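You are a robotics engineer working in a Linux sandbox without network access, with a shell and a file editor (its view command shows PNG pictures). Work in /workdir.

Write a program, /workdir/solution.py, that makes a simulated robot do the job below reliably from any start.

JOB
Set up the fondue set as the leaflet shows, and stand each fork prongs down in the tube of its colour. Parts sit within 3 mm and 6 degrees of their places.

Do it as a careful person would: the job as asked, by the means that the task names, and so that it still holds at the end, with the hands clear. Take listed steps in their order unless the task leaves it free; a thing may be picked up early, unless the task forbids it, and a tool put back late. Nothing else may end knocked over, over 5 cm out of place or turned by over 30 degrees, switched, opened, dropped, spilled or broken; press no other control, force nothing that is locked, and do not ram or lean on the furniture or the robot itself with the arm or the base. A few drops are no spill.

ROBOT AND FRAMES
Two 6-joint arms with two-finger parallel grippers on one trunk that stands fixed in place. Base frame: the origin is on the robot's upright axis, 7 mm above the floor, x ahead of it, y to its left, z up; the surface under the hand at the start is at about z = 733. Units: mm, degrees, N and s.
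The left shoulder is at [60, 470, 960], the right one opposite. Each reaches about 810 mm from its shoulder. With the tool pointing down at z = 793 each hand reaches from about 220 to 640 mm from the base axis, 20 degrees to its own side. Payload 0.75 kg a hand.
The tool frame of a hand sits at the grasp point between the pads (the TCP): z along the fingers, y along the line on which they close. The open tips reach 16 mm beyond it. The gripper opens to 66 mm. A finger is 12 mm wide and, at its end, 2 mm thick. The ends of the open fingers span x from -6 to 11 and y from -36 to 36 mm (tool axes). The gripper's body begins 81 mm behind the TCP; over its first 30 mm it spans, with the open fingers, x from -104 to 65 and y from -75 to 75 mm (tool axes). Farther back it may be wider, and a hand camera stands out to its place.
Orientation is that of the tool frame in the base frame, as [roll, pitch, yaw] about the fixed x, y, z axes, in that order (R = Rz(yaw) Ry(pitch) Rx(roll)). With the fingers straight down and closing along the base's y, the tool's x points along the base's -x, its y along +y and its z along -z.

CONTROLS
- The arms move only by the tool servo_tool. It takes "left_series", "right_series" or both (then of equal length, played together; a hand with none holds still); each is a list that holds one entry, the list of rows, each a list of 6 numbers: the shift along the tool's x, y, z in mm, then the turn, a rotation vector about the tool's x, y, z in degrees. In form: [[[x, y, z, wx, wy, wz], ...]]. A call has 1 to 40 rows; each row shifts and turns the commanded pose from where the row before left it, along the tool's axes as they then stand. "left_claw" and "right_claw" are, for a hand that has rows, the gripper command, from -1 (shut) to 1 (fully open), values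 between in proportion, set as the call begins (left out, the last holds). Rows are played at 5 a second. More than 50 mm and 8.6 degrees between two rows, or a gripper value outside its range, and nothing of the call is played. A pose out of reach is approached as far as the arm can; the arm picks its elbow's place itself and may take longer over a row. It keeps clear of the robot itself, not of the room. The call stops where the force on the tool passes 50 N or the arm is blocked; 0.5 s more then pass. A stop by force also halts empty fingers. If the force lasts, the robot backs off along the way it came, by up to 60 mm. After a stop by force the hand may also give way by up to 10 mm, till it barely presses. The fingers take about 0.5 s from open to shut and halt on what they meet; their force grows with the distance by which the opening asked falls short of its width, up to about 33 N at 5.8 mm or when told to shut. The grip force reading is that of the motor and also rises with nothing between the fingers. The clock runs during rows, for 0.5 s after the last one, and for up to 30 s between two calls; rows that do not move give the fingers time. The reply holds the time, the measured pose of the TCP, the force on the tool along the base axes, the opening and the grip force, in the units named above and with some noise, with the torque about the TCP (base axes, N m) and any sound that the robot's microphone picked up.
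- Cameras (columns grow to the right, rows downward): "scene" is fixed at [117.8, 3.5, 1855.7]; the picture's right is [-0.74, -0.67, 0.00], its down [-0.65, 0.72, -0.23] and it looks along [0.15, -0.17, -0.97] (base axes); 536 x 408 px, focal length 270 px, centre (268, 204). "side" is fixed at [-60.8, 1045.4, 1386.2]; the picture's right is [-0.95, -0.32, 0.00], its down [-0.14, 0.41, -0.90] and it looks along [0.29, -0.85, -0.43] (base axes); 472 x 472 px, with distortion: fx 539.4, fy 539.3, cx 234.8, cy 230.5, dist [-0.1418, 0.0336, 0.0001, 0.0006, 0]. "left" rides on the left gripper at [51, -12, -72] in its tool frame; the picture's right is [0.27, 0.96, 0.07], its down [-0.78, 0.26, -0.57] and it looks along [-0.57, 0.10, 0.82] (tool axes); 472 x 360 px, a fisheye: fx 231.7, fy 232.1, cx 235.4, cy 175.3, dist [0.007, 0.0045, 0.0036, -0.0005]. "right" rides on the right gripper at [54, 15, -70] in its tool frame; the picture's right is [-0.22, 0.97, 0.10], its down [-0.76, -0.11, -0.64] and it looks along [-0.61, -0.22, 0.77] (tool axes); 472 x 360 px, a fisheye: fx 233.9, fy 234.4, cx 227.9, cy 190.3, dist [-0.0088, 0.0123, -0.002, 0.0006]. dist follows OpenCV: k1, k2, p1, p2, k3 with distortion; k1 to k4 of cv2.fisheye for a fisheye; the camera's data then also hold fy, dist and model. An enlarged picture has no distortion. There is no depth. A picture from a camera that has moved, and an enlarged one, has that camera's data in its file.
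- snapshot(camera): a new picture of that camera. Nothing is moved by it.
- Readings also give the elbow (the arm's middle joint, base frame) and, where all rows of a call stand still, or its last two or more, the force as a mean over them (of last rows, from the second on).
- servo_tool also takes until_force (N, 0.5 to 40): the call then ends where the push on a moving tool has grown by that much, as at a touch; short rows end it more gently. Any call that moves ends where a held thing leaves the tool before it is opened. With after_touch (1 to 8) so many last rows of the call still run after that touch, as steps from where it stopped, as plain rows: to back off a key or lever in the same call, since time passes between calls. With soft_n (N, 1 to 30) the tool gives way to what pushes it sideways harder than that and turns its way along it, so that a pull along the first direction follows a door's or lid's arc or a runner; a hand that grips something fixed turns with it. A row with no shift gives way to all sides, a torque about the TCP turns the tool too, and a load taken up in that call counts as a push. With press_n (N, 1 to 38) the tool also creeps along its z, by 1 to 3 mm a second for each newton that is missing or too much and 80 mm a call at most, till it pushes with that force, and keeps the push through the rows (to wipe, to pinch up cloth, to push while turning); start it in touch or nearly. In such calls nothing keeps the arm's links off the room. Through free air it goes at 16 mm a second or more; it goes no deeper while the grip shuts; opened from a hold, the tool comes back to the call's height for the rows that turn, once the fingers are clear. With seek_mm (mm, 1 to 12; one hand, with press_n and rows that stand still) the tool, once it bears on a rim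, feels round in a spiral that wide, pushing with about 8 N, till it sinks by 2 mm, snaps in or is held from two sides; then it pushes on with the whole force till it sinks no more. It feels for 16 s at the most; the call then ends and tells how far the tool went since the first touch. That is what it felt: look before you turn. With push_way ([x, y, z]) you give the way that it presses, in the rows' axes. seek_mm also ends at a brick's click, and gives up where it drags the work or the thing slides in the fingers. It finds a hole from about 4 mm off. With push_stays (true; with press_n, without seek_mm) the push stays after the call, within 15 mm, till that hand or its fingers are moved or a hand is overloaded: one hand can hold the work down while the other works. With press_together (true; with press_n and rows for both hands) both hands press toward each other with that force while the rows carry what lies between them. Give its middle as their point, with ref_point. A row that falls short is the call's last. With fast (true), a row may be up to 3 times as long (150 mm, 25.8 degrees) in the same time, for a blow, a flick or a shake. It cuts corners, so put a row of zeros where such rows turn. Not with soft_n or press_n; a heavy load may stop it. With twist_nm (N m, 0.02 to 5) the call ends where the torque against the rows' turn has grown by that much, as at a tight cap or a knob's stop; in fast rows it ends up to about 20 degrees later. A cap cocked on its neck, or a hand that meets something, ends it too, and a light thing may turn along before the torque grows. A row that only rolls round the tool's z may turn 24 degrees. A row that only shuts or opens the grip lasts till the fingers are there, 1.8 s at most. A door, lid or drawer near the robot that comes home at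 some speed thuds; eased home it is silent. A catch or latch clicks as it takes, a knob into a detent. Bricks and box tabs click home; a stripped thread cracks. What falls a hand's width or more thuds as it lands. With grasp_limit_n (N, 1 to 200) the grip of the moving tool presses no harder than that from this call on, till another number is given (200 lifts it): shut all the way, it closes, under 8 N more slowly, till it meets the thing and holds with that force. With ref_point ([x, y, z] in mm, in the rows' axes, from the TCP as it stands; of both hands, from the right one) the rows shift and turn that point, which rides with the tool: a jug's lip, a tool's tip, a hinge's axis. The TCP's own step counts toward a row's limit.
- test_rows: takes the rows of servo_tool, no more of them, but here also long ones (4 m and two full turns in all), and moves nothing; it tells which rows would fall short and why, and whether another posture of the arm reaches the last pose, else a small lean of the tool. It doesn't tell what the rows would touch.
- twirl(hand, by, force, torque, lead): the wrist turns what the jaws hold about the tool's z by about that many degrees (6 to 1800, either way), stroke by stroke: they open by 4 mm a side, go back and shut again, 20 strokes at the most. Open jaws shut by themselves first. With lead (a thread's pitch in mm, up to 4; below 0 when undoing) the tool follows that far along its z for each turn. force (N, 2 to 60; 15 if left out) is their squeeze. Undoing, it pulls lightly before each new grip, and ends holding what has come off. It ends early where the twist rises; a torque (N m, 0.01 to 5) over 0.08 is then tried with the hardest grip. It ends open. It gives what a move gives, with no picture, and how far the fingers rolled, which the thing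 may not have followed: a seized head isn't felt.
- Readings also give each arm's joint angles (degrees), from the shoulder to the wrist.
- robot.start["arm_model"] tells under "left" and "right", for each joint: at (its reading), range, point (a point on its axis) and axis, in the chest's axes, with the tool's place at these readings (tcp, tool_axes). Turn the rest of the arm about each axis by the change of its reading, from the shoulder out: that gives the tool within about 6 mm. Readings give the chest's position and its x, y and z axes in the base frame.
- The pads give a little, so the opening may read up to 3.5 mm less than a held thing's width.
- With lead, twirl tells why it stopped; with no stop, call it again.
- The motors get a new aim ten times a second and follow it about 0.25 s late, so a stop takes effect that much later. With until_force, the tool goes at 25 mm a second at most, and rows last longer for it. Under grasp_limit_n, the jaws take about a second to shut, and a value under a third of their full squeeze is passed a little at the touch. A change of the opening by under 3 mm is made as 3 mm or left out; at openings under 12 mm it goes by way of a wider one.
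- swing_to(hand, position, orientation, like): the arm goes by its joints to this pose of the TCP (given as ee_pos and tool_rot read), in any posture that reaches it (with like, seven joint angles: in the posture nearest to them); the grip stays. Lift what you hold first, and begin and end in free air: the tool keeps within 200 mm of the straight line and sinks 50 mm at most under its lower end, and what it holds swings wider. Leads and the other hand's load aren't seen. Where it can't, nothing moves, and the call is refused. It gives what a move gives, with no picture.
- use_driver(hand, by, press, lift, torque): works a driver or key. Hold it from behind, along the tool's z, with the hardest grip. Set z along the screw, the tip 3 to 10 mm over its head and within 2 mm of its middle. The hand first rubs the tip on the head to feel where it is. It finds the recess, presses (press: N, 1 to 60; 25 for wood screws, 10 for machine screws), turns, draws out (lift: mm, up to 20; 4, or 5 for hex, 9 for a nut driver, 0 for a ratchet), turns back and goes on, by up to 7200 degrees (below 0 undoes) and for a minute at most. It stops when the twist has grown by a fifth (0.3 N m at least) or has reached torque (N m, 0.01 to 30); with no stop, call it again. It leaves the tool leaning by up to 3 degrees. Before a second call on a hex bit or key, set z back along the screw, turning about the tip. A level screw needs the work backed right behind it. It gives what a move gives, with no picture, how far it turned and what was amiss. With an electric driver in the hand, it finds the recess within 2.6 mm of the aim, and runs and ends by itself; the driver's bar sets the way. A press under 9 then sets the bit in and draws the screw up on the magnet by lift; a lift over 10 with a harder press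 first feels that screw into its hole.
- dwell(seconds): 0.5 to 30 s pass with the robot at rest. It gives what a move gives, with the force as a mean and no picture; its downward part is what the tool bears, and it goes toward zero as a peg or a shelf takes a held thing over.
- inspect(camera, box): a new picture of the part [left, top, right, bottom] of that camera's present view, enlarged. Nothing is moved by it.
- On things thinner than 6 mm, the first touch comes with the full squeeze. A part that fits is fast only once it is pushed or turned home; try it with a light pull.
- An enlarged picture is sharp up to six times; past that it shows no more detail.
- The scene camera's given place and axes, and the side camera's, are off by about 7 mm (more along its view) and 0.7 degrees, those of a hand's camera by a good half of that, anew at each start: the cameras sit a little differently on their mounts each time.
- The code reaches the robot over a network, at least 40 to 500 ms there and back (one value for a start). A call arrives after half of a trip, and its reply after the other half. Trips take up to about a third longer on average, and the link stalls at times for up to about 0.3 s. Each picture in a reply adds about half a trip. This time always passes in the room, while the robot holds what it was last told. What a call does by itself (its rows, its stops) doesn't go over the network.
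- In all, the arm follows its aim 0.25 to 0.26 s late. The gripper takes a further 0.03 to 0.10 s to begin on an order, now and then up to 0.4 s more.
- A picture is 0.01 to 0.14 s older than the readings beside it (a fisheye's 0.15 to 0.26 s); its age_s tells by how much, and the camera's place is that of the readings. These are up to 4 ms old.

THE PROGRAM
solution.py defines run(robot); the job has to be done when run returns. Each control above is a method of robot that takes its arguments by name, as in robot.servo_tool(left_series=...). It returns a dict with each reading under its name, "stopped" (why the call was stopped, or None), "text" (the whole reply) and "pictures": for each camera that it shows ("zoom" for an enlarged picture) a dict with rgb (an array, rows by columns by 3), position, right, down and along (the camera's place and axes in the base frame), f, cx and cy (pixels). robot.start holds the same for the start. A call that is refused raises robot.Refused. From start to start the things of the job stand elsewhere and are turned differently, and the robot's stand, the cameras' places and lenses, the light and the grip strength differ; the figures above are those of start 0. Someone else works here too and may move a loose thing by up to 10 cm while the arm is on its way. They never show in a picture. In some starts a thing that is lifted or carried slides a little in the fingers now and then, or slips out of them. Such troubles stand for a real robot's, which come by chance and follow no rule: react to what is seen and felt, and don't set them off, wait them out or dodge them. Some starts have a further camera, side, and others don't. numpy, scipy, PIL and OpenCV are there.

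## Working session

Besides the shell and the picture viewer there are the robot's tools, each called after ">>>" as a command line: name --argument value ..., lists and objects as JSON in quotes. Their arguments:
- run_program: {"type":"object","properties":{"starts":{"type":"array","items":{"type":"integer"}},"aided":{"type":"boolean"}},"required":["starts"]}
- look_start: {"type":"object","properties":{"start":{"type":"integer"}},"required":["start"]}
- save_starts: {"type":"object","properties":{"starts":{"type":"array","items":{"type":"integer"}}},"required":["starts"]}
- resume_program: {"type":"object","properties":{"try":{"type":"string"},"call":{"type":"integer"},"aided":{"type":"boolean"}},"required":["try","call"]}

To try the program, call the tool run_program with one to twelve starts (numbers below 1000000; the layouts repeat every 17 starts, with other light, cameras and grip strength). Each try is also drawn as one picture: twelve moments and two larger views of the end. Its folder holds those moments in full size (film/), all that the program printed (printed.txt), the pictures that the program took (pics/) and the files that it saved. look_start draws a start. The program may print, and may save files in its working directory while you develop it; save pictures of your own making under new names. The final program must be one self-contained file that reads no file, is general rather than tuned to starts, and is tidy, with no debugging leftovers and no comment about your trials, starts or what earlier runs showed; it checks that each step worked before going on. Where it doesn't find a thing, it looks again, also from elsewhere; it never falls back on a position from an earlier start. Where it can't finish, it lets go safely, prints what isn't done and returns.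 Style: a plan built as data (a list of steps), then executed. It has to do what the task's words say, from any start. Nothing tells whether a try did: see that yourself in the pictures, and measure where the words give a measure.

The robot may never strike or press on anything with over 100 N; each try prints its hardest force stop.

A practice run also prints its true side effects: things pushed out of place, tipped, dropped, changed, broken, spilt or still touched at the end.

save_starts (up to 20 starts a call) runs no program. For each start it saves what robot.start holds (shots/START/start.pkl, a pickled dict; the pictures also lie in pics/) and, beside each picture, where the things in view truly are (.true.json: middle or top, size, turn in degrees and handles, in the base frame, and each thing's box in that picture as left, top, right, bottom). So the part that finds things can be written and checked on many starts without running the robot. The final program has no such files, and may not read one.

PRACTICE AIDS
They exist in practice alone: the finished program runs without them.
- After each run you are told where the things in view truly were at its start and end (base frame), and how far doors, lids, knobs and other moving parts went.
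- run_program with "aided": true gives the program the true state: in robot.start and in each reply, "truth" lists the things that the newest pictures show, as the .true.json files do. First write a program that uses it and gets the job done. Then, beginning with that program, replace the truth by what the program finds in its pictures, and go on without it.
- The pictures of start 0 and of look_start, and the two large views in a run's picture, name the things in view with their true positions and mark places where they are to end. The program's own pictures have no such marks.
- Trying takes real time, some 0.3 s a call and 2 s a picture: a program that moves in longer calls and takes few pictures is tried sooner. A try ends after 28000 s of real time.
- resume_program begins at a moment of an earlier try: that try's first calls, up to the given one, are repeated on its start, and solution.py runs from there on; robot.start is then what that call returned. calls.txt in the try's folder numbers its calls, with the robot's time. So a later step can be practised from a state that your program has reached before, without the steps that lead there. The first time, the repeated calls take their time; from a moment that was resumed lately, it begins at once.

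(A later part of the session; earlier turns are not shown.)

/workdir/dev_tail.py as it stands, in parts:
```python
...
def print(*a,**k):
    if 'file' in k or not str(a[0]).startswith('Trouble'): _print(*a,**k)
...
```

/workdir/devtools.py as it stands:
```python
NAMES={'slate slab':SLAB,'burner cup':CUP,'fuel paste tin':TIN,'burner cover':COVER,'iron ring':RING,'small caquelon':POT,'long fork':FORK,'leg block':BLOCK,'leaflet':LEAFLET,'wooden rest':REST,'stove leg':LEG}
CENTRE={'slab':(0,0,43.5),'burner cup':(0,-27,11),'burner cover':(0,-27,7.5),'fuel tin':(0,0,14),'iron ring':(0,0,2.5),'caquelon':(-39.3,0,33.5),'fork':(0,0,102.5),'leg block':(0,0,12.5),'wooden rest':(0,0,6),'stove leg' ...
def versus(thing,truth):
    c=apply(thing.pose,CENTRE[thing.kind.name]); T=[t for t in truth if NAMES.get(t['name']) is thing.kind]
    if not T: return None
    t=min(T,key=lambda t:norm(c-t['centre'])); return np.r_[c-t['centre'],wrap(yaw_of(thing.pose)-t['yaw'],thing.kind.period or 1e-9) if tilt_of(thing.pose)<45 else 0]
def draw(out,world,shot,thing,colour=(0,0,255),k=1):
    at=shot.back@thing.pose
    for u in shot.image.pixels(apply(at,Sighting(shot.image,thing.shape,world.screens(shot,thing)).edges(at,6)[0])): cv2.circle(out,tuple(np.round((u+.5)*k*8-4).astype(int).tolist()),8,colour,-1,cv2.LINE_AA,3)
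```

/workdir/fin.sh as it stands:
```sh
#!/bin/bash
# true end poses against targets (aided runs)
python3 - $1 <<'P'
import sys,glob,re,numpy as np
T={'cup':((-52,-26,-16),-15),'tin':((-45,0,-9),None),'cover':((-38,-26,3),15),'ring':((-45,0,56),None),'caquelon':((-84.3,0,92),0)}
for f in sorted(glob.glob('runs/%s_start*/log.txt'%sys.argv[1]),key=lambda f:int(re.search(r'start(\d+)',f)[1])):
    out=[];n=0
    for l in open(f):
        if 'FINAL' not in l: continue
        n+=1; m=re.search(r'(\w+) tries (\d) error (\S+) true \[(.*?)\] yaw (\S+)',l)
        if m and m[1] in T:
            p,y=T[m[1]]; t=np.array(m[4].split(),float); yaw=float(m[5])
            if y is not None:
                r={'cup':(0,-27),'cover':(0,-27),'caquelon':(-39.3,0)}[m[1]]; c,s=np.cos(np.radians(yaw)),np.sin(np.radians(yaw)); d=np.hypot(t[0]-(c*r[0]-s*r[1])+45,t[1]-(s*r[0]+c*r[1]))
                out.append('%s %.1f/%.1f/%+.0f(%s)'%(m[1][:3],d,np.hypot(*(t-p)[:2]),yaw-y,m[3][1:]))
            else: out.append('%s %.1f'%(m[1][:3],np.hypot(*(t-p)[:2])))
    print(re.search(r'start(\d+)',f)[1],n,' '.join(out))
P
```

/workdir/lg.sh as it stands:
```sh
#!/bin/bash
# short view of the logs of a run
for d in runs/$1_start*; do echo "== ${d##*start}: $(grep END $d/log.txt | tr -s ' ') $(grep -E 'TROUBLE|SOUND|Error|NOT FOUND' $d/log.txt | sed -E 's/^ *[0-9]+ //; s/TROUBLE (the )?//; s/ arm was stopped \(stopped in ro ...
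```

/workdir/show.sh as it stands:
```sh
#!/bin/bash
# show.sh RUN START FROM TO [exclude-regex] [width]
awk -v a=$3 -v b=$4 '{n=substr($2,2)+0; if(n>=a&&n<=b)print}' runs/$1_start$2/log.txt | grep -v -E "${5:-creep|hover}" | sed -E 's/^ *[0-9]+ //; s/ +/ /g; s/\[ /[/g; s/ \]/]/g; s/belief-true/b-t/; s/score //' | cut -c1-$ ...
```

>>> run_program --starts '[114,115,117,118,119,120,121,123,124,125]' --aided true

```text
start 114: the program ran to its end; ended at 1984 s after 1271 calls; force stops 0; side effects: none; picture: runs/061_start114/film.png
truly, at the start (base frame, mm): slate slab middle [593.0, -117.0, 782.0], turned -89.0 degrees; burner cup middle [368.0, -137.0, 749.0], turned 144.0 degrees; fuel paste tin middle [352.0, -282.0, 752.0], turned 106.0 degrees; burner cover middle [357.0, 0.0, 746.0], turned -82.0 degrees; stove leg middle [389.0, -476.0, 788.0], turned -102.0 degrees; stove leg middle [363.0, -509.0, 788.0], turned -85.0 degrees; stove leg middle [336.0, -542.0, 788.0], turned -9.0 degrees; iron ring middle [547.0, 158.0, 753.0], turned 125.0 degrees; small caquelon middle [565.0, -406.0, 772.0], turned -179.0 degrees; long fork middle [360.0, 208.0, 744.0], turned -94.0 degrees; long fork middle [407.0, 202.0, 744.0], turned -89.0 degrees; long fork middle [325.0, 198.0, 744.0], turned -89.0 degrees; long fork middle [445.0, 208.0, 744.0], turned -93.0 degrees; wooden rest middle [547.0, 160.0, 744.0], turned -78.0 degrees; leg block middle [363.0, -509.0, 751.0], turned -128.0 degrees
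truly, at the end (base frame, mm): slate slab middle [593.0, -117.0, 782.0], turned -89.0 degrees; burner cup middle [567.0, -65.0, 766.0], turned -105.0 degrees; fuel paste tin middle [593.0, -72.0, 773.0], turned 166.0 degrees; burner cover middle [566.0, -80.0, 785.0], turned -73.0 degrees; stove leg middle [560.0, -130.0, 800.0], turned -6.0 degrees; stove leg middle [558.0, -16.0, 800.0], turned -174.0 degrees; stove leg middle [658.0, -70.0, 800.0], turned -73.0 degrees; iron ring middle [582.0, 111.0, 748.0], turned 169.0 degrees; small caquelon middle [565.0, -406.0, 772.0], turned -179.0 degrees; long fork middle [663.0, -229.0, 858.0], turned -119.0 degrees; long fork middle [527.0, -226.0, 858.0], turned 135.0 degrees; long fork middle [619.0, -225.0, 858.0], turned 150.0 degrees; long fork middle [576.0, -226.0, 858.0], turned 137.0 degrees; leg block middle [361.0, -509.0, 751.0], turned -128.0 degrees
Not done: set the iron ring on the legs; set the caquelon on the ring.

start 115: the program ran to its end; ended at 1692 s after 983 calls; force stops 0; side effects: none; picture: runs/061_start115/film.png
truly, at the start (base frame, mm): slate slab middle [582.0, -120.0, 777.0], turned -106.0 degrees; burner cup middle [412.0, -115.0, 745.0], turned 169.0 degrees; fuel paste tin middle [368.0, -243.0, 748.0], turned -42.0 degrees; burner cover middle [393.0, 47.0, 741.0], turned -18.0 degrees; stove leg middle [395.0, -330.0, 783.0], turned 54.0 degrees; stove leg middle [396.0, -372.0, 783.0], turned -57.0 degrees; stove leg middle [397.0, -414.0, 783.0], turned -91.0 degrees; iron ring middle [646.0, 162.0, 748.0], turned -82.0 degrees; small caquelon middle [557.0, -469.0, 767.0], turned 16.0 degrees; long fork middle [406.0, 301.0, 740.0],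 turned -105.0 degrees; long fork middle [529.0, 265.0, 740.0], turned 86.0 degrees; long fork middle [473.0, 239.0, 740.0], turned 77.0 degrees; long fork middle [362.0, 266.0, 740.0], turned -94.0 degrees; wooden rest middle [644.0, 161.0, 740.0], turned -93.0 degrees; leg block middle [396.0, -372.0, 746.0], turned -89.0 degrees
truly, at the end (base frame, mm): slate slab middle [582.0, -120.0, 777.0], turned -106.0 degrees; burner cup middle [573.0, -62.0, 762.0], turned -124.0 degrees; fuel paste tin middle [595.0, -78.0, 769.0], turned 77.0 degrees; burner cover middle [567.0, -78.0, 780.0], turned -91.0 degrees; stove leg middle [658.0, -95.0, 795.0], turned 176.0 degrees; stove leg middle [547.0, -123.0, 795.0], turned -136.0 degrees; iron ring middle [595.0, -77.0, 833.0], turned -106.0 degrees; small caquelon middle [606.0, -39.0, 869.0], turned -106.0 degrees; long fork middle [618.0, -246.0, 853.0], turned -91.0 degrees; long fork middle [485.0, -204.0, 853.0], turned 135.0 degrees; long fork middle [578.0, -234.0, 853.0], turned -90.0 degrees; long fork middle [528.0, -227.0, 853.0], turned -91.0 degrees
The fondue set is set up.

start 117: the program ran to its end; ended at 1822 s after 1104 calls; force stops 0; side effects: none; picture: runs/061_start117/film.png
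truly, at the start (base frame, mm): slate slab middle [555.0, -44.0, 776.0], turned -91.0 degrees; burner cup middle [342.0, 144.0, 743.0], turned 178.0 degrees; fuel paste tin middle [376.0, -204.0, 746.0], turned 168.0 degrees; burner cover middle [417.0, -18.0, 740.0], turned 172.0 degrees; stove leg middle [404.0, -339.0, 782.0], turned 23.0 degrees; stove leg middle [407.0, -381.0, 782.0], turned 87.0 degrees; stove leg middle [409.0, -422.0, 782.0], turned 108.0 degrees; iron ring middle [571.0, 290.0, 747.0], turned 135.0 degrees; small caquelon middle [603.0, -342.0, 766.0], turned -116.0 degrees; long fork middle [278.0, 357.0, 739.0], turned 98.0 degrees; long fork middle [430.0, 370.0, 739.0], turned 89.0 degrees; long fork middle [390.0, 303.0, 739.0], turned 100.0 degrees; long fork middle [359.0, 326.0, 739.0], turned 99.0 degrees; leg block middle [407.0, -381.0, 745.0], turned -87.0 degrees; wooden rest middle [572.0, 286.0, 738.0], turned -46.0 degrees
truly, at the end (base frame, mm): slate slab middle [555.0, -43.0, 776.0], turned -91.0 degrees; burner cup middle [530.0, 11.0, 760.0], turned -108.0 degrees; fuel paste tin middle [555.0, 2.0, 767.0], turned -123.0 degrees; burner cover middle [528.0, -5.0, 779.0], turned -76.0 degrees; stove leg middle [621.0, 1.0, 794.0], turned 106.0 degrees; stove leg middle [523.0, 59.0, 794.0], turned -170.0 degrees; stove leg middle [522.0, -55.0, 794.0], turned 78.0 degrees; iron ring middle [556.0, 2.0, 832.0], turned 149.0 degrees; small caquelon middle [558.0, 41.0, 868.0], turned -91.0 degrees; long fork middle [620.0, -162.0, 852.0], turned -103.0 degrees; long fork middle [492.0, -153.0, 852.0], turned -73.0 degrees; long fork middle [574.0, -161.0, 852.0], turned -90.0 degrees; long fork middle [534.0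, -151.0, 852.0], turned 150.0 degrees
The fondue set is set up.

start 118: the program ran to its end; ended at 1757 s after 1017 calls; force stops 0; side effects: none; picture: runs/061_start118/film.png
truly, at the start (base frame, mm): slate slab middle [549.0, -128.0, 781.0], turned -108.0 degrees; burner cup middle [362.0, -114.0, 749.0], turned -102.0 degrees; fuel paste tin middle [321.0, -301.0, 752.0], turned -157.0 degrees; burner cover middle [378.0, 32.0, 745.0], turned 105.0 degrees; stove leg middle [336.0, -377.0, 787.0], turned -7.0 degrees; stove leg middle [332.0, -419.0, 787.0], turned 129.0 degrees; stove leg middle [327.0, -461.0, 787.0], turned -21.0 degrees; iron ring middle [617.0, 174.0, 752.0], turned 95.0 degrees; small caquelon middle [554.0, -388.0, 771.0], turned -28.0 degrees; long fork middle [319.0, 203.0, 744.0], turned 83.0 degrees; long fork middle [350.0, 212.0, 744.0], turned -95.0 degrees; long fork middle [419.0, 212.0, 744.0], turned -85.0 degrees; long fork middle [471.0, 154.0, 744.0], turned 84.0 degrees; leg block middle [332.0, -419.0, 750.0], turned -96.0 degrees; wooden rest middle [620.0, 176.0, 744.0], turned -108.0 degrees
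truly, at the end (base frame, mm): slate slab middle [549.0, -128.0, 781.0], turned -108.0 degrees; burner cup middle [541.0, -70.0, 766.0], turned -122.0 degrees; fuel paste tin middle [563.0, -84.0, 773.0], turned -56.0 degrees; burner cover middle [536.0, -83.0, 784.0], turned -94.0 degrees; stove leg middle [514.0, -129.0, 799.0], turned -105.0 degrees; stove leg middle [549.0, -20.0, 799.0], turned 42.0 degrees; stove leg middle [625.0, -105.0, 799.0], turned -140.0 degrees; iron ring middle [564.0, -85.0, 837.0], turned 132.0 degrees; small caquelon middle [575.0, -47.0, 873.0], turned -107.0 degrees; long fork middle [581.0, -255.0, 857.0], turned -92.0 degrees; long fork middle [453.0, -210.0, 857.0], turned 148.0 degrees; long fork middle [539.0, -241.0, 857.0], turned -92.0 degrees; long fork middle [496.0, -222.0, 857.0], turned 147.0 degrees; leg block middle [332.0, -419.0, 750.0], turned -97.0 degrees
The fondue set is set up.

start 119: the program ran to its end; ended at 1448 s after 871 calls; force stops 0; side effects: none; picture: runs/061_start119/film.png
truly, at the start (base frame, mm): slate slab middle [468.0, -141.0, 777.0], turned 60.0 degrees; burner cup middle [236.0, -132.0, 744.0], turned -96.0 degrees; fuel paste tin middle [240.0, -341.0, 747.0], turned -70.0 degrees; burner cover middle [274.0, 34.0, 741.0], turned 176.0 degrees; stove leg middle [264.0, -453.0, 783.0], turned -74.0 degrees; stove leg middle [243.0, -489.0, 783.0], turned 43.0 degrees; stove leg middle [221.0, -526.0, 783.0], turned 84.0 degrees; iron ring middle [460.0, 202.0, 748.0], turned 83.0 degrees; small caquelon middle [485.0, -463.0, 767.0], turned -136.0 degrees; long fork middle [279.0, 237.0, 739.0], turned -88.0 degrees; long fork middle [228.0,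 217.0, 739.0], turned -88.0 degrees; long fork middle [347.0, 163.0, 739.0], turned -92.0 degrees; long fork middle [312.0, 220.0, 739.0], turned -95.0 degrees; wooden rest middle [464.0, 201.0, 739.0], turned -112.0 degrees
truly, at the end (base frame, mm): slate slab middle [469.0, -141.0, 777.0], turned 60.0 degrees; burner cup middle [465.0, -199.0, 761.0], turned 45.0 degrees; fuel paste tin middle [446.0, -179.0, 768.0], turned -101.0 degrees; burner cover middle [472.0, -187.0, 780.0], turned 75.0 degrees; stove leg middle [445.0, -246.0, 795.0], turned 16.0 degrees; stove leg middle [389.0, -147.0, 795.0], turned 132.0 degrees; stove leg middle [503.0, -147.0, 795.0], turned -88.0 degrees; iron ring middle [446.0, -180.0, 833.0], turned 60.0 degrees; small caquelon middle [426.0, -214.0, 869.0], turned 59.0 degrees; long fork middle [469.0, -16.0, 853.0], turned 179.0 degrees; long fork middle [587.0, -79.0, 853.0], turned 166.0 degrees; long fork middle [511.0, -37.0, 853.0], turned 164.0 degrees; long fork middle [539.0, -57.0, 853.0], turned 168.0 degrees; leg block middle [243.0, -489.0, 746.0], turned -121.0 degrees
The fondue set is set up.

start 120: the program ran to its end; ended at 1577 s after 893 calls; force stops 0; side effects: none; picture: runs/061_start120/film.png
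truly, at the start (base frame, mm): slate slab middle [549.0, -80.0, 782.0], turned -78.0 degrees; burner cup middle [376.0, -150.0, 749.0], turned 120.0 degrees; fuel paste tin middle [356.0, -282.0, 752.0], turned 31.0 degrees; burner cover middle [338.0, -12.0, 746.0], turned -145.0 degrees; stove leg middle [388.0, -404.0, 788.0], turned 178.0 degrees; stove leg middle [376.0, -445.0, 788.0], turned -36.0 degrees; stove leg middle [364.0, -485.0, 788.0], turned 86.0 degrees; iron ring middle [573.0, 199.0, 753.0], turned 104.0 degrees; small caquelon middle [590.0, -385.0, 772.0], turned -138.0 degrees; long fork middle [286.0, 196.0, 744.0], turned 98.0 degrees; long fork middle [441.0, 258.0, 744.0], turned -76.0 degrees; long fork middle [324.0, 271.0, 744.0], turned -81.0 degrees; long fork middle [373.0, 223.0, 744.0], turned 89.0 degrees; leg block middle [376.0, -445.0, 751.0], turned -106.0 degrees; wooden rest middle [576.0, 196.0, 744.0], turned -86.0 degrees
truly, at the end (base frame, mm): slate slab middle [549.0, -80.0, 782.0], turned -78.0 degrees; burner cup middle [513.0, -35.0, 766.0], turned -93.0 degrees; fuel paste tin middle [540.0, -36.0, 773.0], turned 103.0 degrees; burner cover middle [516.0, -49.0, 785.0], turned -63.0 degrees; stove leg middle [519.0, -100.0, 800.0], turned -106.0 degrees; stove leg middle [494.0, 12.0, 800.0], turned -66.0 degrees; stove leg middle [604.0, -23.0, 800.0], turned 10.0 degrees; iron ring middle [539.0, -36.0, 838.0], turned 162.0 degrees; small caquelon middle [531.0, 2.0, 874.0], turned -78.0 degrees; long fork middle [643.0, -174.0, 858.0], turned 178.0 degrees; long fork middle [513.0, -204.0, 858.0], turned -92.0 degrees; long fork middle [598.0, -185.0, 858.0], turned -91.0 degrees; long fork middle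 [551.0, -200.0, 858.0], turned -78.0 degrees; leg block middle [376.0, -445.0, 751.0], turned -107.0 degrees
The fondue set is set up.

start 121: the program ran to its end; ended at 1555 s after 947 calls; force stops 0; side effects: none; picture: runs/061_start121/film.png
truly, at the start (base frame, mm): slate slab middle [560.0, -86.0, 777.0], turned -77.0 degrees; burner cup middle [345.0, -143.0, 744.0], turned -177.0 degrees; fuel paste tin middle [405.0, -233.0, 747.0], turned -73.0 degrees; burner cover middle [353.0, 48.0, 741.0], turned -29.0 degrees; stove leg middle [435.0, -406.0, 783.0], turned -150.0 degrees; stove leg middle [425.0, -447.0, 783.0], turned -45.0 degrees; stove leg middle [415.0, -487.0, 783.0], turned 27.0 degrees; iron ring middle [544.0, 169.0, 748.0], turned -54.0 degrees; small caquelon middle [642.0, -370.0, 767.0], turned -102.0 degrees; long fork middle [326.0, 221.0, 739.0], turned 84.0 degrees; long fork middle [281.0, 134.0, 739.0], turned 90.0 degrees; long fork middle [374.0, 223.0, 739.0], turned 96.0 degrees; long fork middle [441.0, 231.0, 739.0], turned 79.0 degrees; wooden rest middle [541.0, 173.0, 739.0], turned -89.0 degrees; leg block middle [425.0, -447.0, 746.0], turned -104.0 degrees
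truly, at the end (base frame, mm): slate slab middle [560.0, -86.0, 777.0], turned -77.0 degrees; burner cup middle [523.0, -41.0, 761.0], turned -92.0 degrees; fuel paste tin middle [550.0, -43.0, 768.0], turned 0.0 degrees; burner cover middle [526.0, -55.0, 780.0], turned -62.0 degrees; stove leg middle [531.0, -105.0, 795.0], turned 164.0 degrees; stove leg middle [506.0, 7.0, 795.0], turned -65.0 degrees; stove leg middle [615.0, -28.0, 795.0], turned -40.0 degrees; iron ring middle [551.0, -42.0, 833.0], turned -78.0 degrees; small caquelon middle [543.0, -4.0, 869.0], turned -77.0 degrees; long fork middle [651.0, -186.0, 853.0], turned -104.0 degrees; long fork middle [523.0, -204.0, 853.0], turned -76.0 degrees; long fork middle [607.0, -189.0, 853.0], turned -91.0 degrees; long fork middle [568.0, -199.0, 853.0], turned -90.0 degrees
The fondue set is set up.

start 123: the program ran to its end; ended at 1757 s after 1008 calls; force stops 0; side effects: none; picture: runs/061_start123/film.png
truly, at the start (base frame, mm): slate slab middle [515.0, -206.0, 775.0], turned -113.0 degrees; burner cup middle [333.0, -193.0, 742.0], turned 149.0 degrees; fuel paste tin middle [317.0, -329.0, 745.0], turned 64.0 degrees; burner cover middle [349.0, -19.0, 739.0], turned -15.0 degrees; stove leg middle [300.0, -448.0, 781.0], turned -49.0 degrees; stove leg middle [292.0, -489.0, 781.0], turned -78.0 degrees; stove leg middle [285.0, -531.0, 781.0], turned -134.0 degrees; iron ring middle [561.0, 109.0, 746.0], turned 67.0 degrees; small caquelon middle [488.0, -586.0, 765.0], turned 29.0 degrees; long fork middle [483.0, 188.0, 737.0], turned -111.0 degrees; long fork middle [442.0, 163.0, 737.0], turned -110.0 degrees; long fork middle [382.0, 157.0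, 737.0], turned -104.0 degrees; long fork middle [331.0, 144.0, 737.0], turned -100.0 degrees; wooden rest middle [562.0, 105.0, 737.0], turned -124.0 degrees; leg block middle [292.0, -489.0, 744.0], turned -100.0 degrees
truly, at the end (base frame, mm): slate slab middle [515.0, -206.0, 775.0], turned -113.0 degrees; burner cup middle [511.0, -147.0, 759.0], turned -128.0 degrees; fuel paste tin middle [532.0, -165.0, 766.0], turned -16.0 degrees; burner cover middle [506.0, -160.0, 778.0], turned -99.0 degrees; stove leg middle [480.0, -205.0, 793.0], turned 56.0 degrees; stove leg middle [523.0, -99.0, 793.0], turned 151.0 degrees; stove leg middle [593.0, -190.0, 793.0], turned 73.0 degrees; iron ring middle [532.0, -164.0, 831.0], turned 8.0 degrees; small caquelon middle [546.0, -128.0, 867.0], turned -113.0 degrees; long fork middle [536.0, -335.0, 851.0], turned -96.0 degrees; long fork middle [413.0, -281.0, 851.0], turned 144.0 degrees; long fork middle [494.0, -321.0, 851.0], turned -95.0 degrees; long fork middle [453.0, -297.0, 851.0], turned 143.0 degrees; leg block middle [293.0, -490.0, 744.0], turned -101.0 degrees
The fondue set is set up.

start 124: the program ran to its end; ended at 1595 s after 993 calls; force stops 0; side effects: none; picture: runs/061_start124/film.png
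truly, at the start (base frame, mm): slate slab middle [527.0, -100.0, 776.0], turned -85.0 degrees; burner cup middle [293.0, -116.0, 744.0], turned 173.0 degrees; fuel paste tin middle [357.0, -267.0, 747.0], turned -21.0 degrees; burner cover middle [324.0, 44.0, 740.0], turned 166.0 degrees; stove leg middle [356.0, -344.0, 782.0], turned -82.0 degrees; stove leg middle [327.0, -375.0, 782.0], turned -135.0 degrees; stove leg middle [299.0, -406.0, 782.0], turned -68.0 degrees; iron ring middle [562.0, 227.0, 747.0], turned -21.0 degrees; small caquelon middle [535.0, -415.0, 766.0], turned 102.0 degrees; long fork middle [428.0, 275.0, 739.0], turned -83.0 degrees; long fork middle [323.0, 244.0, 739.0], turned -100.0 degrees; long fork middle [369.0, 289.0, 739.0], turned -96.0 degrees; long fork middle [263.0, 251.0, 739.0], turned -107.0 degrees; leg block middle [327.0, -375.0, 745.0], turned -133.0 degrees; wooden rest middle [559.0, 224.0, 739.0], turned -62.0 degrees
truly, at the end (base frame, mm): slate slab middle [527.0, -100.0, 776.0], turned -85.0 degrees; burner cup middle [497.0, -50.0, 761.0], turned -100.0 degrees; fuel paste tin middle [523.0, -55.0, 768.0], turned 29.0 degrees; burner cover middle [499.0, -64.0, 779.0], turned -71.0 degrees; stove leg middle [494.0, -115.0, 794.0], turned -151.0 degrees; stove leg middle [485.0, -1.0, 794.0], turned -162.0 degrees; stove leg middle [588.0, -50.0, 794.0], turned -149.0 degrees; iron ring middle [523.0, -56.0, 832.0], turned -86.0 degrees; small caquelon middle [519.0, -16.0, 868.0], turned -85.0 degrees; long fork middle [606.0, -206.0, 852.0], turned -100.0 degrees; long fork middle [467.0, -213.0, 852.0], turned 154.0 degrees; long fork middle [565.0, -209.0, 852.0], turned -86.0 degrees; long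 fork middle [509.0, -214.0, 852.0], turned -85.0 degrees
The fondue set is set up.

start 125: the program ran to its end; ended at 1871 s after 1024 calls; force stops 0; side effects: none; picture: runs/061_start125/film.png
truly, at the start (base frame, mm): slate slab middle [547.0, -30.0, 781.0], turned -83.0 degrees; burner cup middle [344.0, -82.0, 749.0], turned 34.0 degrees; fuel paste tin middle [441.0, -241.0, 752.0], turned -77.0 degrees; burner cover middle [313.0, 98.0, 745.0], turned 12.0 degrees; stove leg middle [455.0, -372.0, 787.0], turned -111.0 degrees; stove leg middle [464.0, -413.0, 787.0], turned 32.0 degrees; stove leg middle [473.0, -454.0, 787.0], turned -16.0 degrees; iron ring middle [604.0, 241.0, 752.0], turned 108.0 degrees; small caquelon middle [628.0, -323.0, 771.0], turned -5.0 degrees; long fork middle [381.0, 231.0, 744.0], turned -90.0 degrees; long fork middle [338.0, 303.0, 744.0], turned 94.0 degrees; long fork middle [305.0, 322.0, 744.0], turned 93.0 degrees; long fork middle [438.0, 260.0, 744.0], turned -90.0 degrees; wooden rest middle [602.0, 244.0, 744.0], turned -94.0 degrees; leg block middle [464.0, -413.0, 750.0], turned -78.0 degrees
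truly, at the end (base frame, mm): slate slab middle [589.0, -94.0, 781.0], turned -83.0 degrees; burner cup middle [557.0, -45.0, 766.0], turned -99.0 degrees; fuel paste tin middle [583.0, -49.0, 773.0], turned 3.0 degrees; burner cover middle [558.0, -60.0, 784.0], turned -67.0 degrees; stove leg middle [649.0, -41.0, 799.0], turned 37.0 degrees; stove leg middle [543.0, 3.0, 799.0], turned 117.0 degrees; stove leg middle [558.0, -110.0, 799.0], turned -68.0 degrees; iron ring middle [583.0, -50.0, 837.0], turned 38.0 degrees; small caquelon middle [578.0, -10.0, 873.0], turned -82.0 degrees; long fork middle [668.0, -198.0, 857.0], turned 174.0 degrees; long fork middle [542.0, -213.0, 857.0], turned -81.0 degrees; long fork middle [629.0, -203.0, 857.0], turned -99.0 degrees; long fork middle [586.0, -208.0, 857.0], turned -85.0 degrees
The fondue set is set up.
```

```bash
cd /workdir && ./lg.sh 061 2>&1 | cut -c1-420 | head -80; ./fin.sh 061 | cut -c1-220
```

```text
== 114:  1982 #1271 END real 2601 #621 iron ring doesn't sit in the hand as it should;#655 iron ring doesn't sit in the hand as it should;#686 find wooden rest NOT FOUND;#716 iron ring tips over in the fingers;#750 left stop 12 slip;#765 find wooden rest NOT FOUND;#781 left stop 15 slip;#797 find wooden rest NOT FOUND;#826 iron ring tips over in the fingers;#841 find wooden rest NOT FOUND;#951 find wooden rest NOT FO
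   cup* 0.1/0.7; cup* 0.0/0.6; rest 3.4/0.3; red 62.0/21.0; yell 28.6/11.5; gree 5.1/1.7; blue 25.3/8.5; red 6.1/2.0; yell  cov 0.84  offers+1
== 115:  1690 #983 END real 2328 
   bloc 3.8/2.6;   offers+0
== 117:  1820 #1104 END real 2506 #223 right stop 14 slip;#979 red fork isn't where it was;#994 red fork isn't where it was;
   cup* 0.1/1.2; cup* 0.1/1.0; cove* 1.9/0.4; cup* 0.1/1.1; cup* 0.0/1.3; red 31.9/2.1;   offers+4
== 118:  1754 #1017 END real 2423 #808 yellow fork isn't where it was;
     offers+1
== 119:  1447 #871 END real 2176 
    caq 1.12  offers+0
== 120:  1576 #893 END real 2222 
     offers+0
== 121:  1554 #947 END real 2221 
   cup* 0.1/0.7;   offers+1
== 123:  1754 #1008 END real 2408 
   cup* 0.0/0.5;   offers+1
== 124:  1594 #993 END real 2227 
     offers+0
== 125:  1867 #1024 END real 2471 #35 right camera doesn't show the slab;
   cove* 0.0/0.9;  caq 0.50  offers+0
114 10 cup 0.9/1.0/-1(.36) tin 0.8 cov 0.4/0.6/+1(.12)
115 12 cup 1.1/1.9/-3(.54) tin 1.3 cov 1.8/1.8/+0(.42) rin 0.6 caq 0.7/0.7/+0(.29)
117 12 cup 0.7/1.6/-2(.73) tin 0.8 cov 1.7/1.8/+0(.54) rin 0.2 caq 1.5/1.5/+0(.42)
118 12 cup 1.4/0.9/+1(.27) tin 1.2 cov 0.3/0.9/-1(.29) rin 1.1 caq 0.9/0.9/+1(.21)
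119 12 cup 0.6/0.5/+0(.23) tin 1.1 cov 0.6/0.5/+0(.08) rin 0.5 caq 0.4/0.8/-1(.21)
120 12 cup 0.5/0.5/+0(.33) tin 0.3 cov 0.9/0.8/+0(.38) rin 0.6 caq 0.7/0.7/+0(.19)
121 12 cup 0.3/0.2/+0(.29) tin 0.9 cov 0.2/0.2/+0(.34) rin 1.1 caq 2.0/2.0/+0(.33)
123 12 cup 0.9/1.0/+0(.31) tin 0.7 cov 0.3/0.9/-1(.37) rin 0.9 caq 1.9/1.9/+0(.43)
124 12 cup 0.7/0.6/+0(.28) tin 0.2 cov 1.4/1.2/-1(.41) rin 0.8 caq 0.6/0.6/+0(.23)
125 12 cup 0.2/0.5/-1(.34) tin 0.6 cov 0.6/0.8/+1(.24) rin 0.8 caq 0.4/0.8/+1(.50)
```

```bash
cd /workdir && ./show.sh 061 114 605 690 "creep|survey|hover" 130 | head -70; echo; ./show.sh 061 117 972 1005 "creep|hover" 130
```

```text
#609 pic 136 iron ring 0.74 len 226 d [0. -0. 0.1 0. 0. 0.1] 
#609 pic 137 iron ring 0.76 len 629 d [0. 0. 0. 0. 0. 0.] 
#609 iron ring tilt 0.1 true [-275.8 -41.2 14.5] yaw -146 tilt 0 b-t [-1.3 -0. -0.2]
#612 sink [-0.1 0.2 0.6]
#613 grip 0 -> 26.0 21.0
#614 straight err [4.6 -0.8 6.1] 1.0 open 26.0
#617 pic 138 iron ring 0.05 len 146 d [1. 0.1 -0.5 0.4 -0.2 0.7] MISS
#617 pic 139 iron ring 0.04 len 530 d [0.7 1.1 -0.2 -0. -0.4 0.5] MISS
#617 iron ring tilt 1.8 true [-281.4 -22.1 14.5] yaw -144 tilt 0 b-t [7.3 -11.6 59.5]
#619 pic 140 iron ring 0.04 len 554 d [0.4 0.6 -0.3 0.6 -0.2 0.3] MISS
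#619 pic 141 iron ring 0.05 len 140 d [0.3 -0.4 -0.7 0.7 -0.4 0.3] MISS
#619 iron ring tilt 1.8 true [-281.4 -22.1 14.5] yaw -144 tilt 0 b-t [7.3 -11.6 59.5]
#621 pic 142 iron ring 0.05 len 557 d [-0.3 0.8 -1.8 1.4 -1. -0.6] MISS
#621 pic 143 iron ring 0.05 len 140 d [2.4 -0.3 0.2 -0.5 0.1 1.8] MISS
#621 iron ring tilt 1.8 true [-281.4 -22.1 14.5] yaw -144 tilt 0 b-t [7.3 -11.6 59.6]
#621 TROUBLE the iron ring doesn't sit in the hand as it should
#622 grip 12.0 -> 12.0 0.1
#636 find iron ring (array([573.7, 157.7, 752.8]), 0, 'true [-281.4 -22.1 14.5] yaw -144 tilt 0 b-t [-1.1 0.9 -0.3]')
#636 MOVE iron ring left cost 11.0 grasp 146 [445.3 4.7 749.6] real 1384
#637 travel left err [1.6 -0.2 1.2] q [-31 40 84 -25 40 57] open 42.1
#639 pic 145 iron ring 0.77 len 625 d [-0.3 0.4 0.2 0. 0.1 0.1] 
#639 iron ring tilt 0.1 true [-281.4 -22.1 14.5] yaw -144 tilt 0 b-t [-1.2 0.8 -0.1]
#644 pic 146 iron ring 0.75 len 143 d [-0.4 0. -0.1 0. 0. 0.1] 
#644 pic 147 iron ring 0.75 len 600 d [0. -0.1 -0.1 -0. 0. -0.] 
#644 iron ring tilt 0.1 true [-281.4 -22.1 14.5] yaw -144 tilt 0 b-t [-1.1 0.7 -0.2]
#646 sink [-1.6 1.1 -1.2]
#647 grip 0 -> 26.0 21.1
#648 straight err [2.6 0.4 3.] 0.5 open 26.0
#651 pic 148 iron ring 0.09 len 515 d [2.1 0. -2.6 1.3 -1.5 1.3] MISS
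#651 pic 149 iron ring 0.14 len 82 d [2.6 0.1 -0.4 -0.3 0.4 1.6] MISS
#651 iron ring tilt 0.4 true [-282.5 -25.1 36.5] yaw -143 tilt 20 b-t [0.7 6.4 26.3]
#653 pic 150 iron ring 0.09 len 524 d [0.9 0.7 0.5 -1.1 0. 0.4] MISS
#653 pic 151 iron ring 0.13 len 85 d [2. 0.4 -0.3 -0.3 0.7 1.1] MISS
#653 iron ring tilt 0.4 true [-282.5 -25.1 36.5] yaw -143 tilt 20 b-t [0.7 6.4 26.3]
#655 pic 152 iron ring 0.09 len 545 d [0.4 0.9 0.3 -0.6 0.3 -0.3] MISS
#655 pic 153 iron ring 0.13 len 88 d [1.6 0.6 -1.8 0.8 0.3 0.9] MISS
#655 iron ring tilt 0.4 true [-282.5 -25.1 36.5] yaw -143 tilt 20 b-t [0.7 6.4 26.4]
#655 TROUBLE the iron ring doesn't sit in the hand as it should
#656 travel left err [0.1 1. 2.1] q [-31 40 85 -26 39 60] open 26.0
#659 pic 154 iron ring 0.07 len 509 d [1.4 0.2 0.4 -0.9 -0.5 0.9] MISS
#659 pic 155 iron ring 0.11 len 81 d [2.5 -1. -0. -0.6 0. 2.1] MISS
#659 iron ring tilt 0.4 true [-283.5 -27.1 26.5] yaw -143 tilt 19 b-t [1.1 6.2 25.1]
#667 sink [4.2 -0.9 6.]
#668 grip 38.3 -> 38.2 0.0
#669 straight err [-1.3 1.2 -2.7] 0.8 open 38.2
#672 pic 156 iron ring 0.27 len 279 d [2.7 0.7 -0.9 0.8 -0.3 -1.1] MISS
#672 pic 157 iron ring 0.24 len 237 d [11.2 14.8 -0.8 0.9 -0.9 0.] MISS
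#672 iron ring tilt 0.1 true [-283.4 -21.1 10.5] yaw -141 tilt 6 b-t [0.7 3.5 3.8]
#686 COLOUR yellow True 0.34 top
#686 find wooden rest NOT FOUND
#686 MOVE iron ring left cost 10.5 grasp 139 [444.5 0.2 749.7] real 1500
#687 travel left err [-2.8 1.6 -1.] q [-30 39 86 -26 39 -121] open 42.1
#690 pic 159 iron ring 0.44 len 242 d [-0.5 4.2 0.1 0.5 0.1 2.9] 
#690 pic 160 iron ring 0.31 len 303 d [0.1 -0.1 0.2 0.1 0.2 0.2] MISS
#690 iron ring tilt 0.5 true [-283.4 -21.1 10.5] yaw -141 tilt 6 b-t [-1.3 0.9 3.9]

#975 COLOUR red True 0.33 top
#975 COLOUR red True 0.33 top
#975 survey slab 0.63/1766, leaf 0.71/1464, caqu* 0.66/1333, ring* 0.61/511, rest 0.59/1151, bloc 0.74/536, cove* 0.81/52, cup* 0.
#975 MOVE red fork left cost 4.1 grasp 16 [330.1 76.5 737.1] real 2280
#976 travel left err [-1.3 2.9 0.] q [-24 29 103 1 47 63] open 23.4
#978 COLOUR red False 0.41 hand
#978 pic 254 red fork 0.00 len 222 d [-0.4 -0.1 -0.6 0.3 -0. 0.1] MISS
#978 red fork tilt 89.8 true [-357.1 -111.2 6.5] yaw 179 tilt 90 b-t [-36.9 2.1 -2.4]
#979 COLOUR red False 0.56 hand
#979 pic 255 red fork 0.00 len 225 d [-0.4 -0.1 -0.4 0.2 0. 0.1] MISS
#979 red fork tilt 89.8 true [-357.1 -111.2 6.5] yaw 179 tilt 90 b-t [-36.9 2.1 -2.4]
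#979 TROUBLE the red fork isn't where it was
#990 COLOUR red True 0.33 top
#990 COLOUR red True 0.33 top
#990 survey slab 0.63/1766, leaf 0.71/1464, caqu* 0.66/1333, ring* 0.61/511, rest 0.59/1151, bloc 0.74/536, cove* 0.81/52, cup* 0.
#990 MOVE red fork left cost 4.1 grasp 15 [355.1 51.5 737.1] real 2310
#991 travel left err [-0. 0.4 -2.5] q [-21 28 105 -11 44 74] open 23.4
#993 COLOUR red False 0.42 hand
#993 pic 257 red fork 0.00 len 190 d [-0.4 -0.2 0.1 0.2 0. 0.1] MISS
#993 red fork tilt 89.8 true [-357.1 -111.2 6.5] yaw 179 tilt 90 b-t [-36.9 2.1 -2.4]
#994 COLOUR red False 0.52 hand
#994 pic 258 red fork 0.00 len 189 d [-0.5 -0.2 -0.2 0.1 0. 0.1] MISS
#994 red fork tilt 89.8 true [-357.1 -111.2 6.5] yaw 179 tilt 90 b-t [-36.9 2.1 -2.4]
#994 TROUBLE the red fork isn't where it was
#1005 COLOUR red True 0.33 top
#1005 COLOUR red True 0.33 top
#1005 find red fork (array([444.8, 317.6, 737.]), 90, 'true [-357.1 -111.2 6.5] yaw 179 tilt 90 b-t [-1.5 0.9 -2.1]')
#1005 survey slab 0.63/1766, leaf 0.71/1464, caqu* 0.66/1333, ring* 0.62/511, rest 0.59/1151, bloc 0.74/536, cove* 0.81/52, cup* 0
#1005 MOVE red fork left cost 4.1 grasp 6 [380.1 51.5 737.1] real 2345
```

```bash
cd /workdir && grep -E "find red|survey|COLOUR red" runs/061_start117/log.txt | sed -E 's/survey.*(red[^,]*),.*/survey \1/' | tr -s ' ' | cut -c1-130 | uniq | head -24; ls runs/061_start117/s*.jpg | tr '\n' ' ' | sed 's/runs.061_start117.//g'; sed -n 175,258p src/h_world.py; python - <<'E'
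import cv2,glob,numpy as np
fs=sorted(glob.glob('/workdir/runs/061_start117/s[0-9]*.jpg'))
a=cv2.imread(fs[1]); print(a.shape); b=cv2.imread('/workdir/runs/061_start117/s256.jpg'); c=cv2.imread('/workdir/runs/061_start117/o255.jpg')
f=lambda a:cv2.resize(a[50:500,100:500],None,fx=1.5,fy=1.5)
cv2.imwrite('/workdir/m.png',np.hstack([f(a),f(b),cv2.resize(c,(675,675))]))
E
```

```text
 5 #12 find red fork (array([426.6, 379.4, 737.2]), 90, 'true [-411.8 -132.2 6.5] yaw -180 tilt 90 belief-true [-1.3 1.1 -1.5]')
 5 #12 survey 
 115 #62 survey red 0.63/543
 217 #127 survey red 0.61/543
 328 #205 survey red 0.62/543
 378 #235 survey red 0.63/543
 481 #299 survey red 0.64/543
 622 #393 survey red 0.62/542
 713 #445 survey red 0.62/543
 813 #507 survey red 0.61/542
 981 #595 survey red 0.62/542
 1096 #667 survey red 0.62/542
 1255 #761 survey red 0.61/542
 1433 #870 COLOUR red True score 0.34 top
 1433 #870 survey red 0.34/542 MOVED 31.9 2.1
 1600 #975 COLOUR red True score 0.33 top
 1600 #975 survey red 0.33/542
 1620 #978 COLOUR red False score 0.41 hand
 1620 #979 COLOUR red False score 0.56 hand
 1627 #990 COLOUR red True score 0.33 top
 1627 #990 survey red 0.33/542
 1646 #993 COLOUR red False score 0.42 hand
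 1646 #994 COLOUR red False score 0.52 hand
 1653 #1005 COLOUR red True score 0.33 top
s007.jpg s028.jpg s052.jpg s058.jpg s079.jpg s096.jpg s109.jpg s124.jpg s150.jpg s176.jpg s200.jpg s229.jpg s253.jpg s256.jpg s259.jpg s289.jpg             if thing.kind is LEG and self.block.located and not thing.missed:
                thing.put(self.block, BLOCK_HOLES[self.legs.index(thing)], loose((0.4, 0.4, 0.3, 1, 1, 0)))
            else:
                self.find(shot, search, thing)

    def nudge(self, thing, distance=5.0, angle=5.0):
        """The covariance of a push along the table."""
        lying = tilt_of(thing.pose) > 45
        return loose((distance, distance, 0, 0, 0, angle if thing.kind.period or lying else 0),
                     upright_at(thing.pose, thing.shape.middle * lying))

    def grey(self, shot):
        """The tone of the slab's top."""
        spots = [[x, y, 15] for x in range(30, 90, 10) for y in range(-80, 81, 10)]
        tones = shot.image.colours(apply(shot.back @ self.slab.pose, spots)) if self.slab.located else []
        return np.median(tones, 0) if len(tones) else np.zeros(3)

    def weights(self, shot, search, thing):
        """How likely it is, from what else lies there and from the colour, that the anchor is over each cell."""
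        cells = search.cells.reshape(-1, 3)
        weights = np.ones(len(cells))
        if thing is self.rest:
            weights *= np.linalg.norm(cells - self.ring.local[:3, 3], axis=1) < 30 if self.ring.located else 0
        else:
            eye = inverse(shot.back)[:3, 3]
            for other in self.others(thing):
                back = inverse(other.pose)
                covered = other.shape.hides(apply(back @ self.table.pose, cells), apply(back, eye), 0.0)
                weights[covered] *= 0.6 if other in (self.slab, self.rest) else 0.2
        if thing is self.leaflet and self.slab.located:
            weights *= cells[:, 0] > self.slab.local[0, 3] - 50
        if thing.colour:
            pixels = shot.image.pixels(apply(shot.back @ self.table.pose, search.cells + [0, 0, 12]))
            tones = cv2.remap(shot.image.smooth(1.5), pixels.astype(np.float32), None, cv2.INTER_LINEAR)
            weights *= likeness(tones, self.grey(shot), thing.colour).ravel()
        return weights.reshape(search.cells.shape[:2])

    def find(self, shot, search, thing):
        """Searches the table for a thing and gives it its place."""
        kind, shape, table = thing.kind, thing.shape, shot.back @ self.table.pose
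        if thing is self.block:
            shape = Shape(*shape.solids, *[Round(hole, 20, 80, 6) for leg, hole in zip(self.legs, BLOCK_HOLES)
                                           if leg.parent is thing or not (leg.parent or leg.missed)])
        sighting = Sighting(shot.image, shape, self.screens(shot, thing))
        weights = self.weights(shot, search, thing)
        pitch, fits = max(2.0, 170 / (kind.shape.radius + norm(kind.anchor - kind.shape.middle))), []
        for rest in kind.rests:
            period = kind.period if tilt_of(rest) < 45 else 360
            yaws = yaw_of(thing.local) + np.arange(-period / 2, period / 2 or 1, pitch)
            if kind is LEAFLET:
                yaws = np.arange(-135, -45, pitch)
            for place in search.candidates(table, shape, kind.anchor, rest, yaws, weights, 4):
                sigma = (25 if kind is LEAFLET else 2.5, 2.5, 8, 0.5, 0.5, pitch if period else 0)
                about = HERE if kind is LEAFLET else upright_at(place, kind.anchor)
                fit = sighting.fit(table @ place, loose(sigma, about))
                fits.append((self.by_colour(shot, thing, fit, sighting.screens), place, period))
        for fit, place, _ in fits:
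            doubts = thing.misses_at(self.table.pose @ place) + (apply(place, shape.middle)[0] < NEAR_EDGE)
            fit.score *= 0.8 ** doubts * (fit.length > 1.5 * kind.shape.radius)
        fit, place, period = max(fits, key=lambda entry: entry[0].score, default=(Fit(HERE), HERE, 0))
        if fit.good:
            lifted, sigma = self.footing(thing, place)
            thing.put(self.table, lifted, loose((40, 40, *sigma, 20 if period else 0), upright_at(place, kind.anchor)))
            self.absorb(shot, thing, fit)

    def footing(self, thing, place):
        """The pose of a thing on what lies under it, and the doubt about its height and its tilt."""
        if thing is self.leaflet:
            return place, (3, 2, 2)
        if thing is self.ring and (not self.rest.located or gap(self.rest.local, place)[0] < 25):
            return shift(z=12) @ place, (0.3, 0.2, 0.2)
        points = apply(self.table.pose @ place, thing.kind.points)
        touched = [other for other in self.others(thing) if thing.kind.mass
                   and other.shape.distance(apply(inverse(other.pose), points)).min() < -4]
        return (shift(z=10) @ place, (8, 8, 8)) if touched else (place, (0.2, 0.15, 0.15))

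    def tube_colours(self, shot):
        """The tube that belongs to each colour."""
        rim = [polar(8.2, angle, 72)[:3, 3] for angle in range(0, 360, 20)]
        tones = [shot.image.colours(apply(shot.back @ self.slab.pose @ tube, rim)) for tube in TUBES]
        shades = np.array([chroma(np.median(t, 0) - self.grey(shot)) if len(t) else np.zeros(2) for t in tones])
        order = max(itertools.permutations(range(len(TUBES))),
                    key=lambda order: (shades[list(order)] * list(COLOURS.values())).sum())
        return {colour: TUBES[k] for colour, k in zip(COLOURS, order)}
(1340, 1050, 3)
```

View /workdir/m.png

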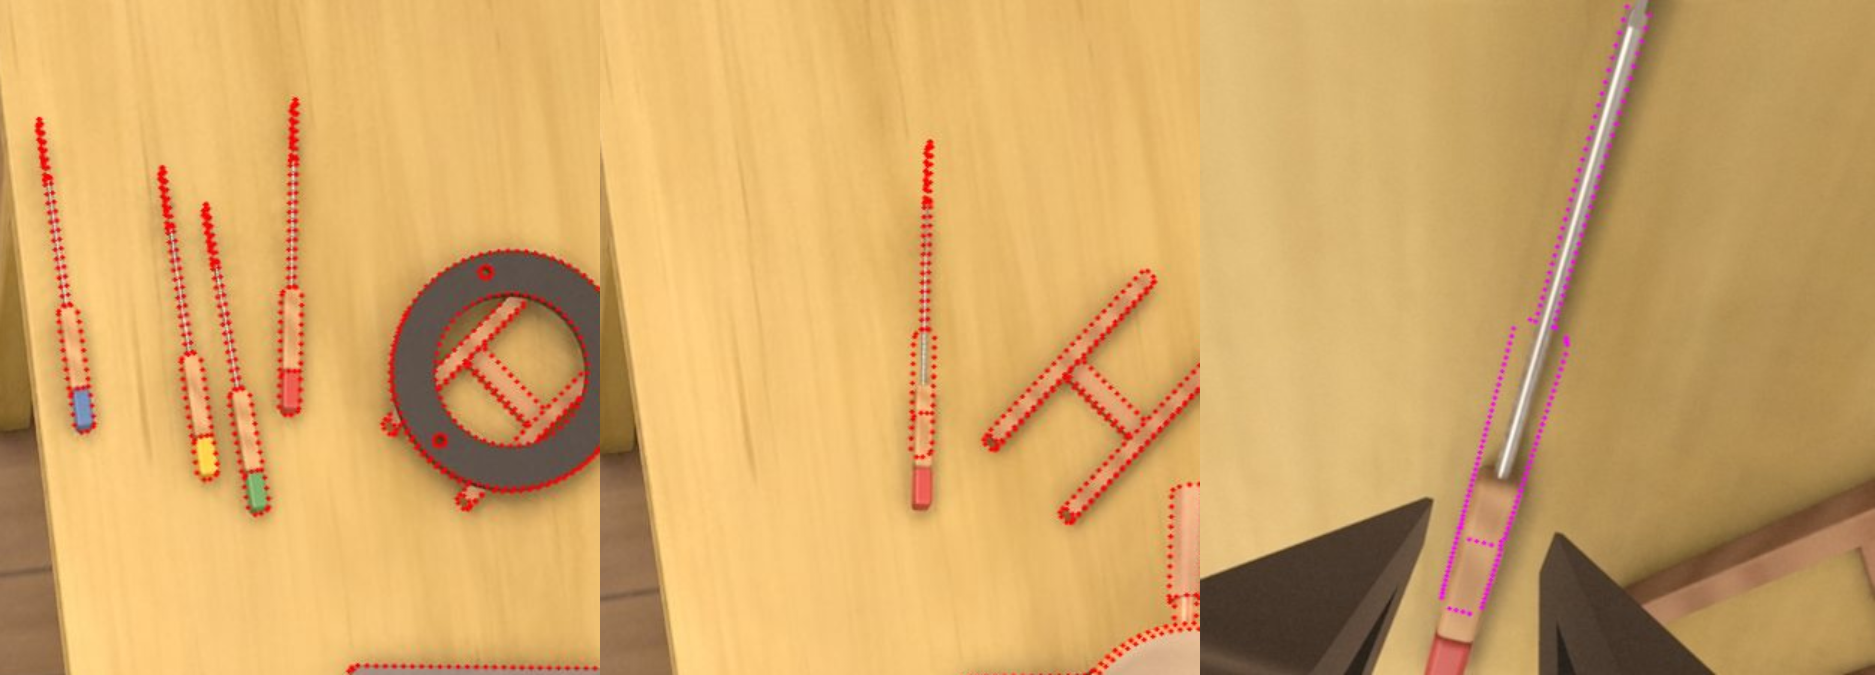

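```bash
cd /workdir && wc -l src/*.py && grep -n "by_colour" -n src/*.py && cat build.sh
```

```text
   123 src/a_geo.py
   184 src/b_shape.py
   175 src/c_parts.py
   255 src/d_view.py
   102 src/e_belief.py
    97 src/f_top.py
   389 src/g_arm.py
   258 src/h_world.py
   367 src/i_plan.py
   514 src/j_work.py
    76 src/k_main.py
  2540 total
src/h_world.py:60:    def by_colour(shot, thing, fit, screens):
src/h_world.py:77:            return self.by_colour(shot, thing, best, screens)
src/h_world.py:230:                fits.append((self.by_colour(shot, thing, fit, sighting.screens), place, period))
#!/bin/bash
# build.sh            -> final program;  build.sh dev [extra.py] -> instrumented
cd /workdir
cat src/*.py > solution.py
if [ "$1" = dev ]; then cat devtools.py dev_tail.py $2 >> solution.py; fi
python3 -m py_compile solution.py && wc -l solution.py
```

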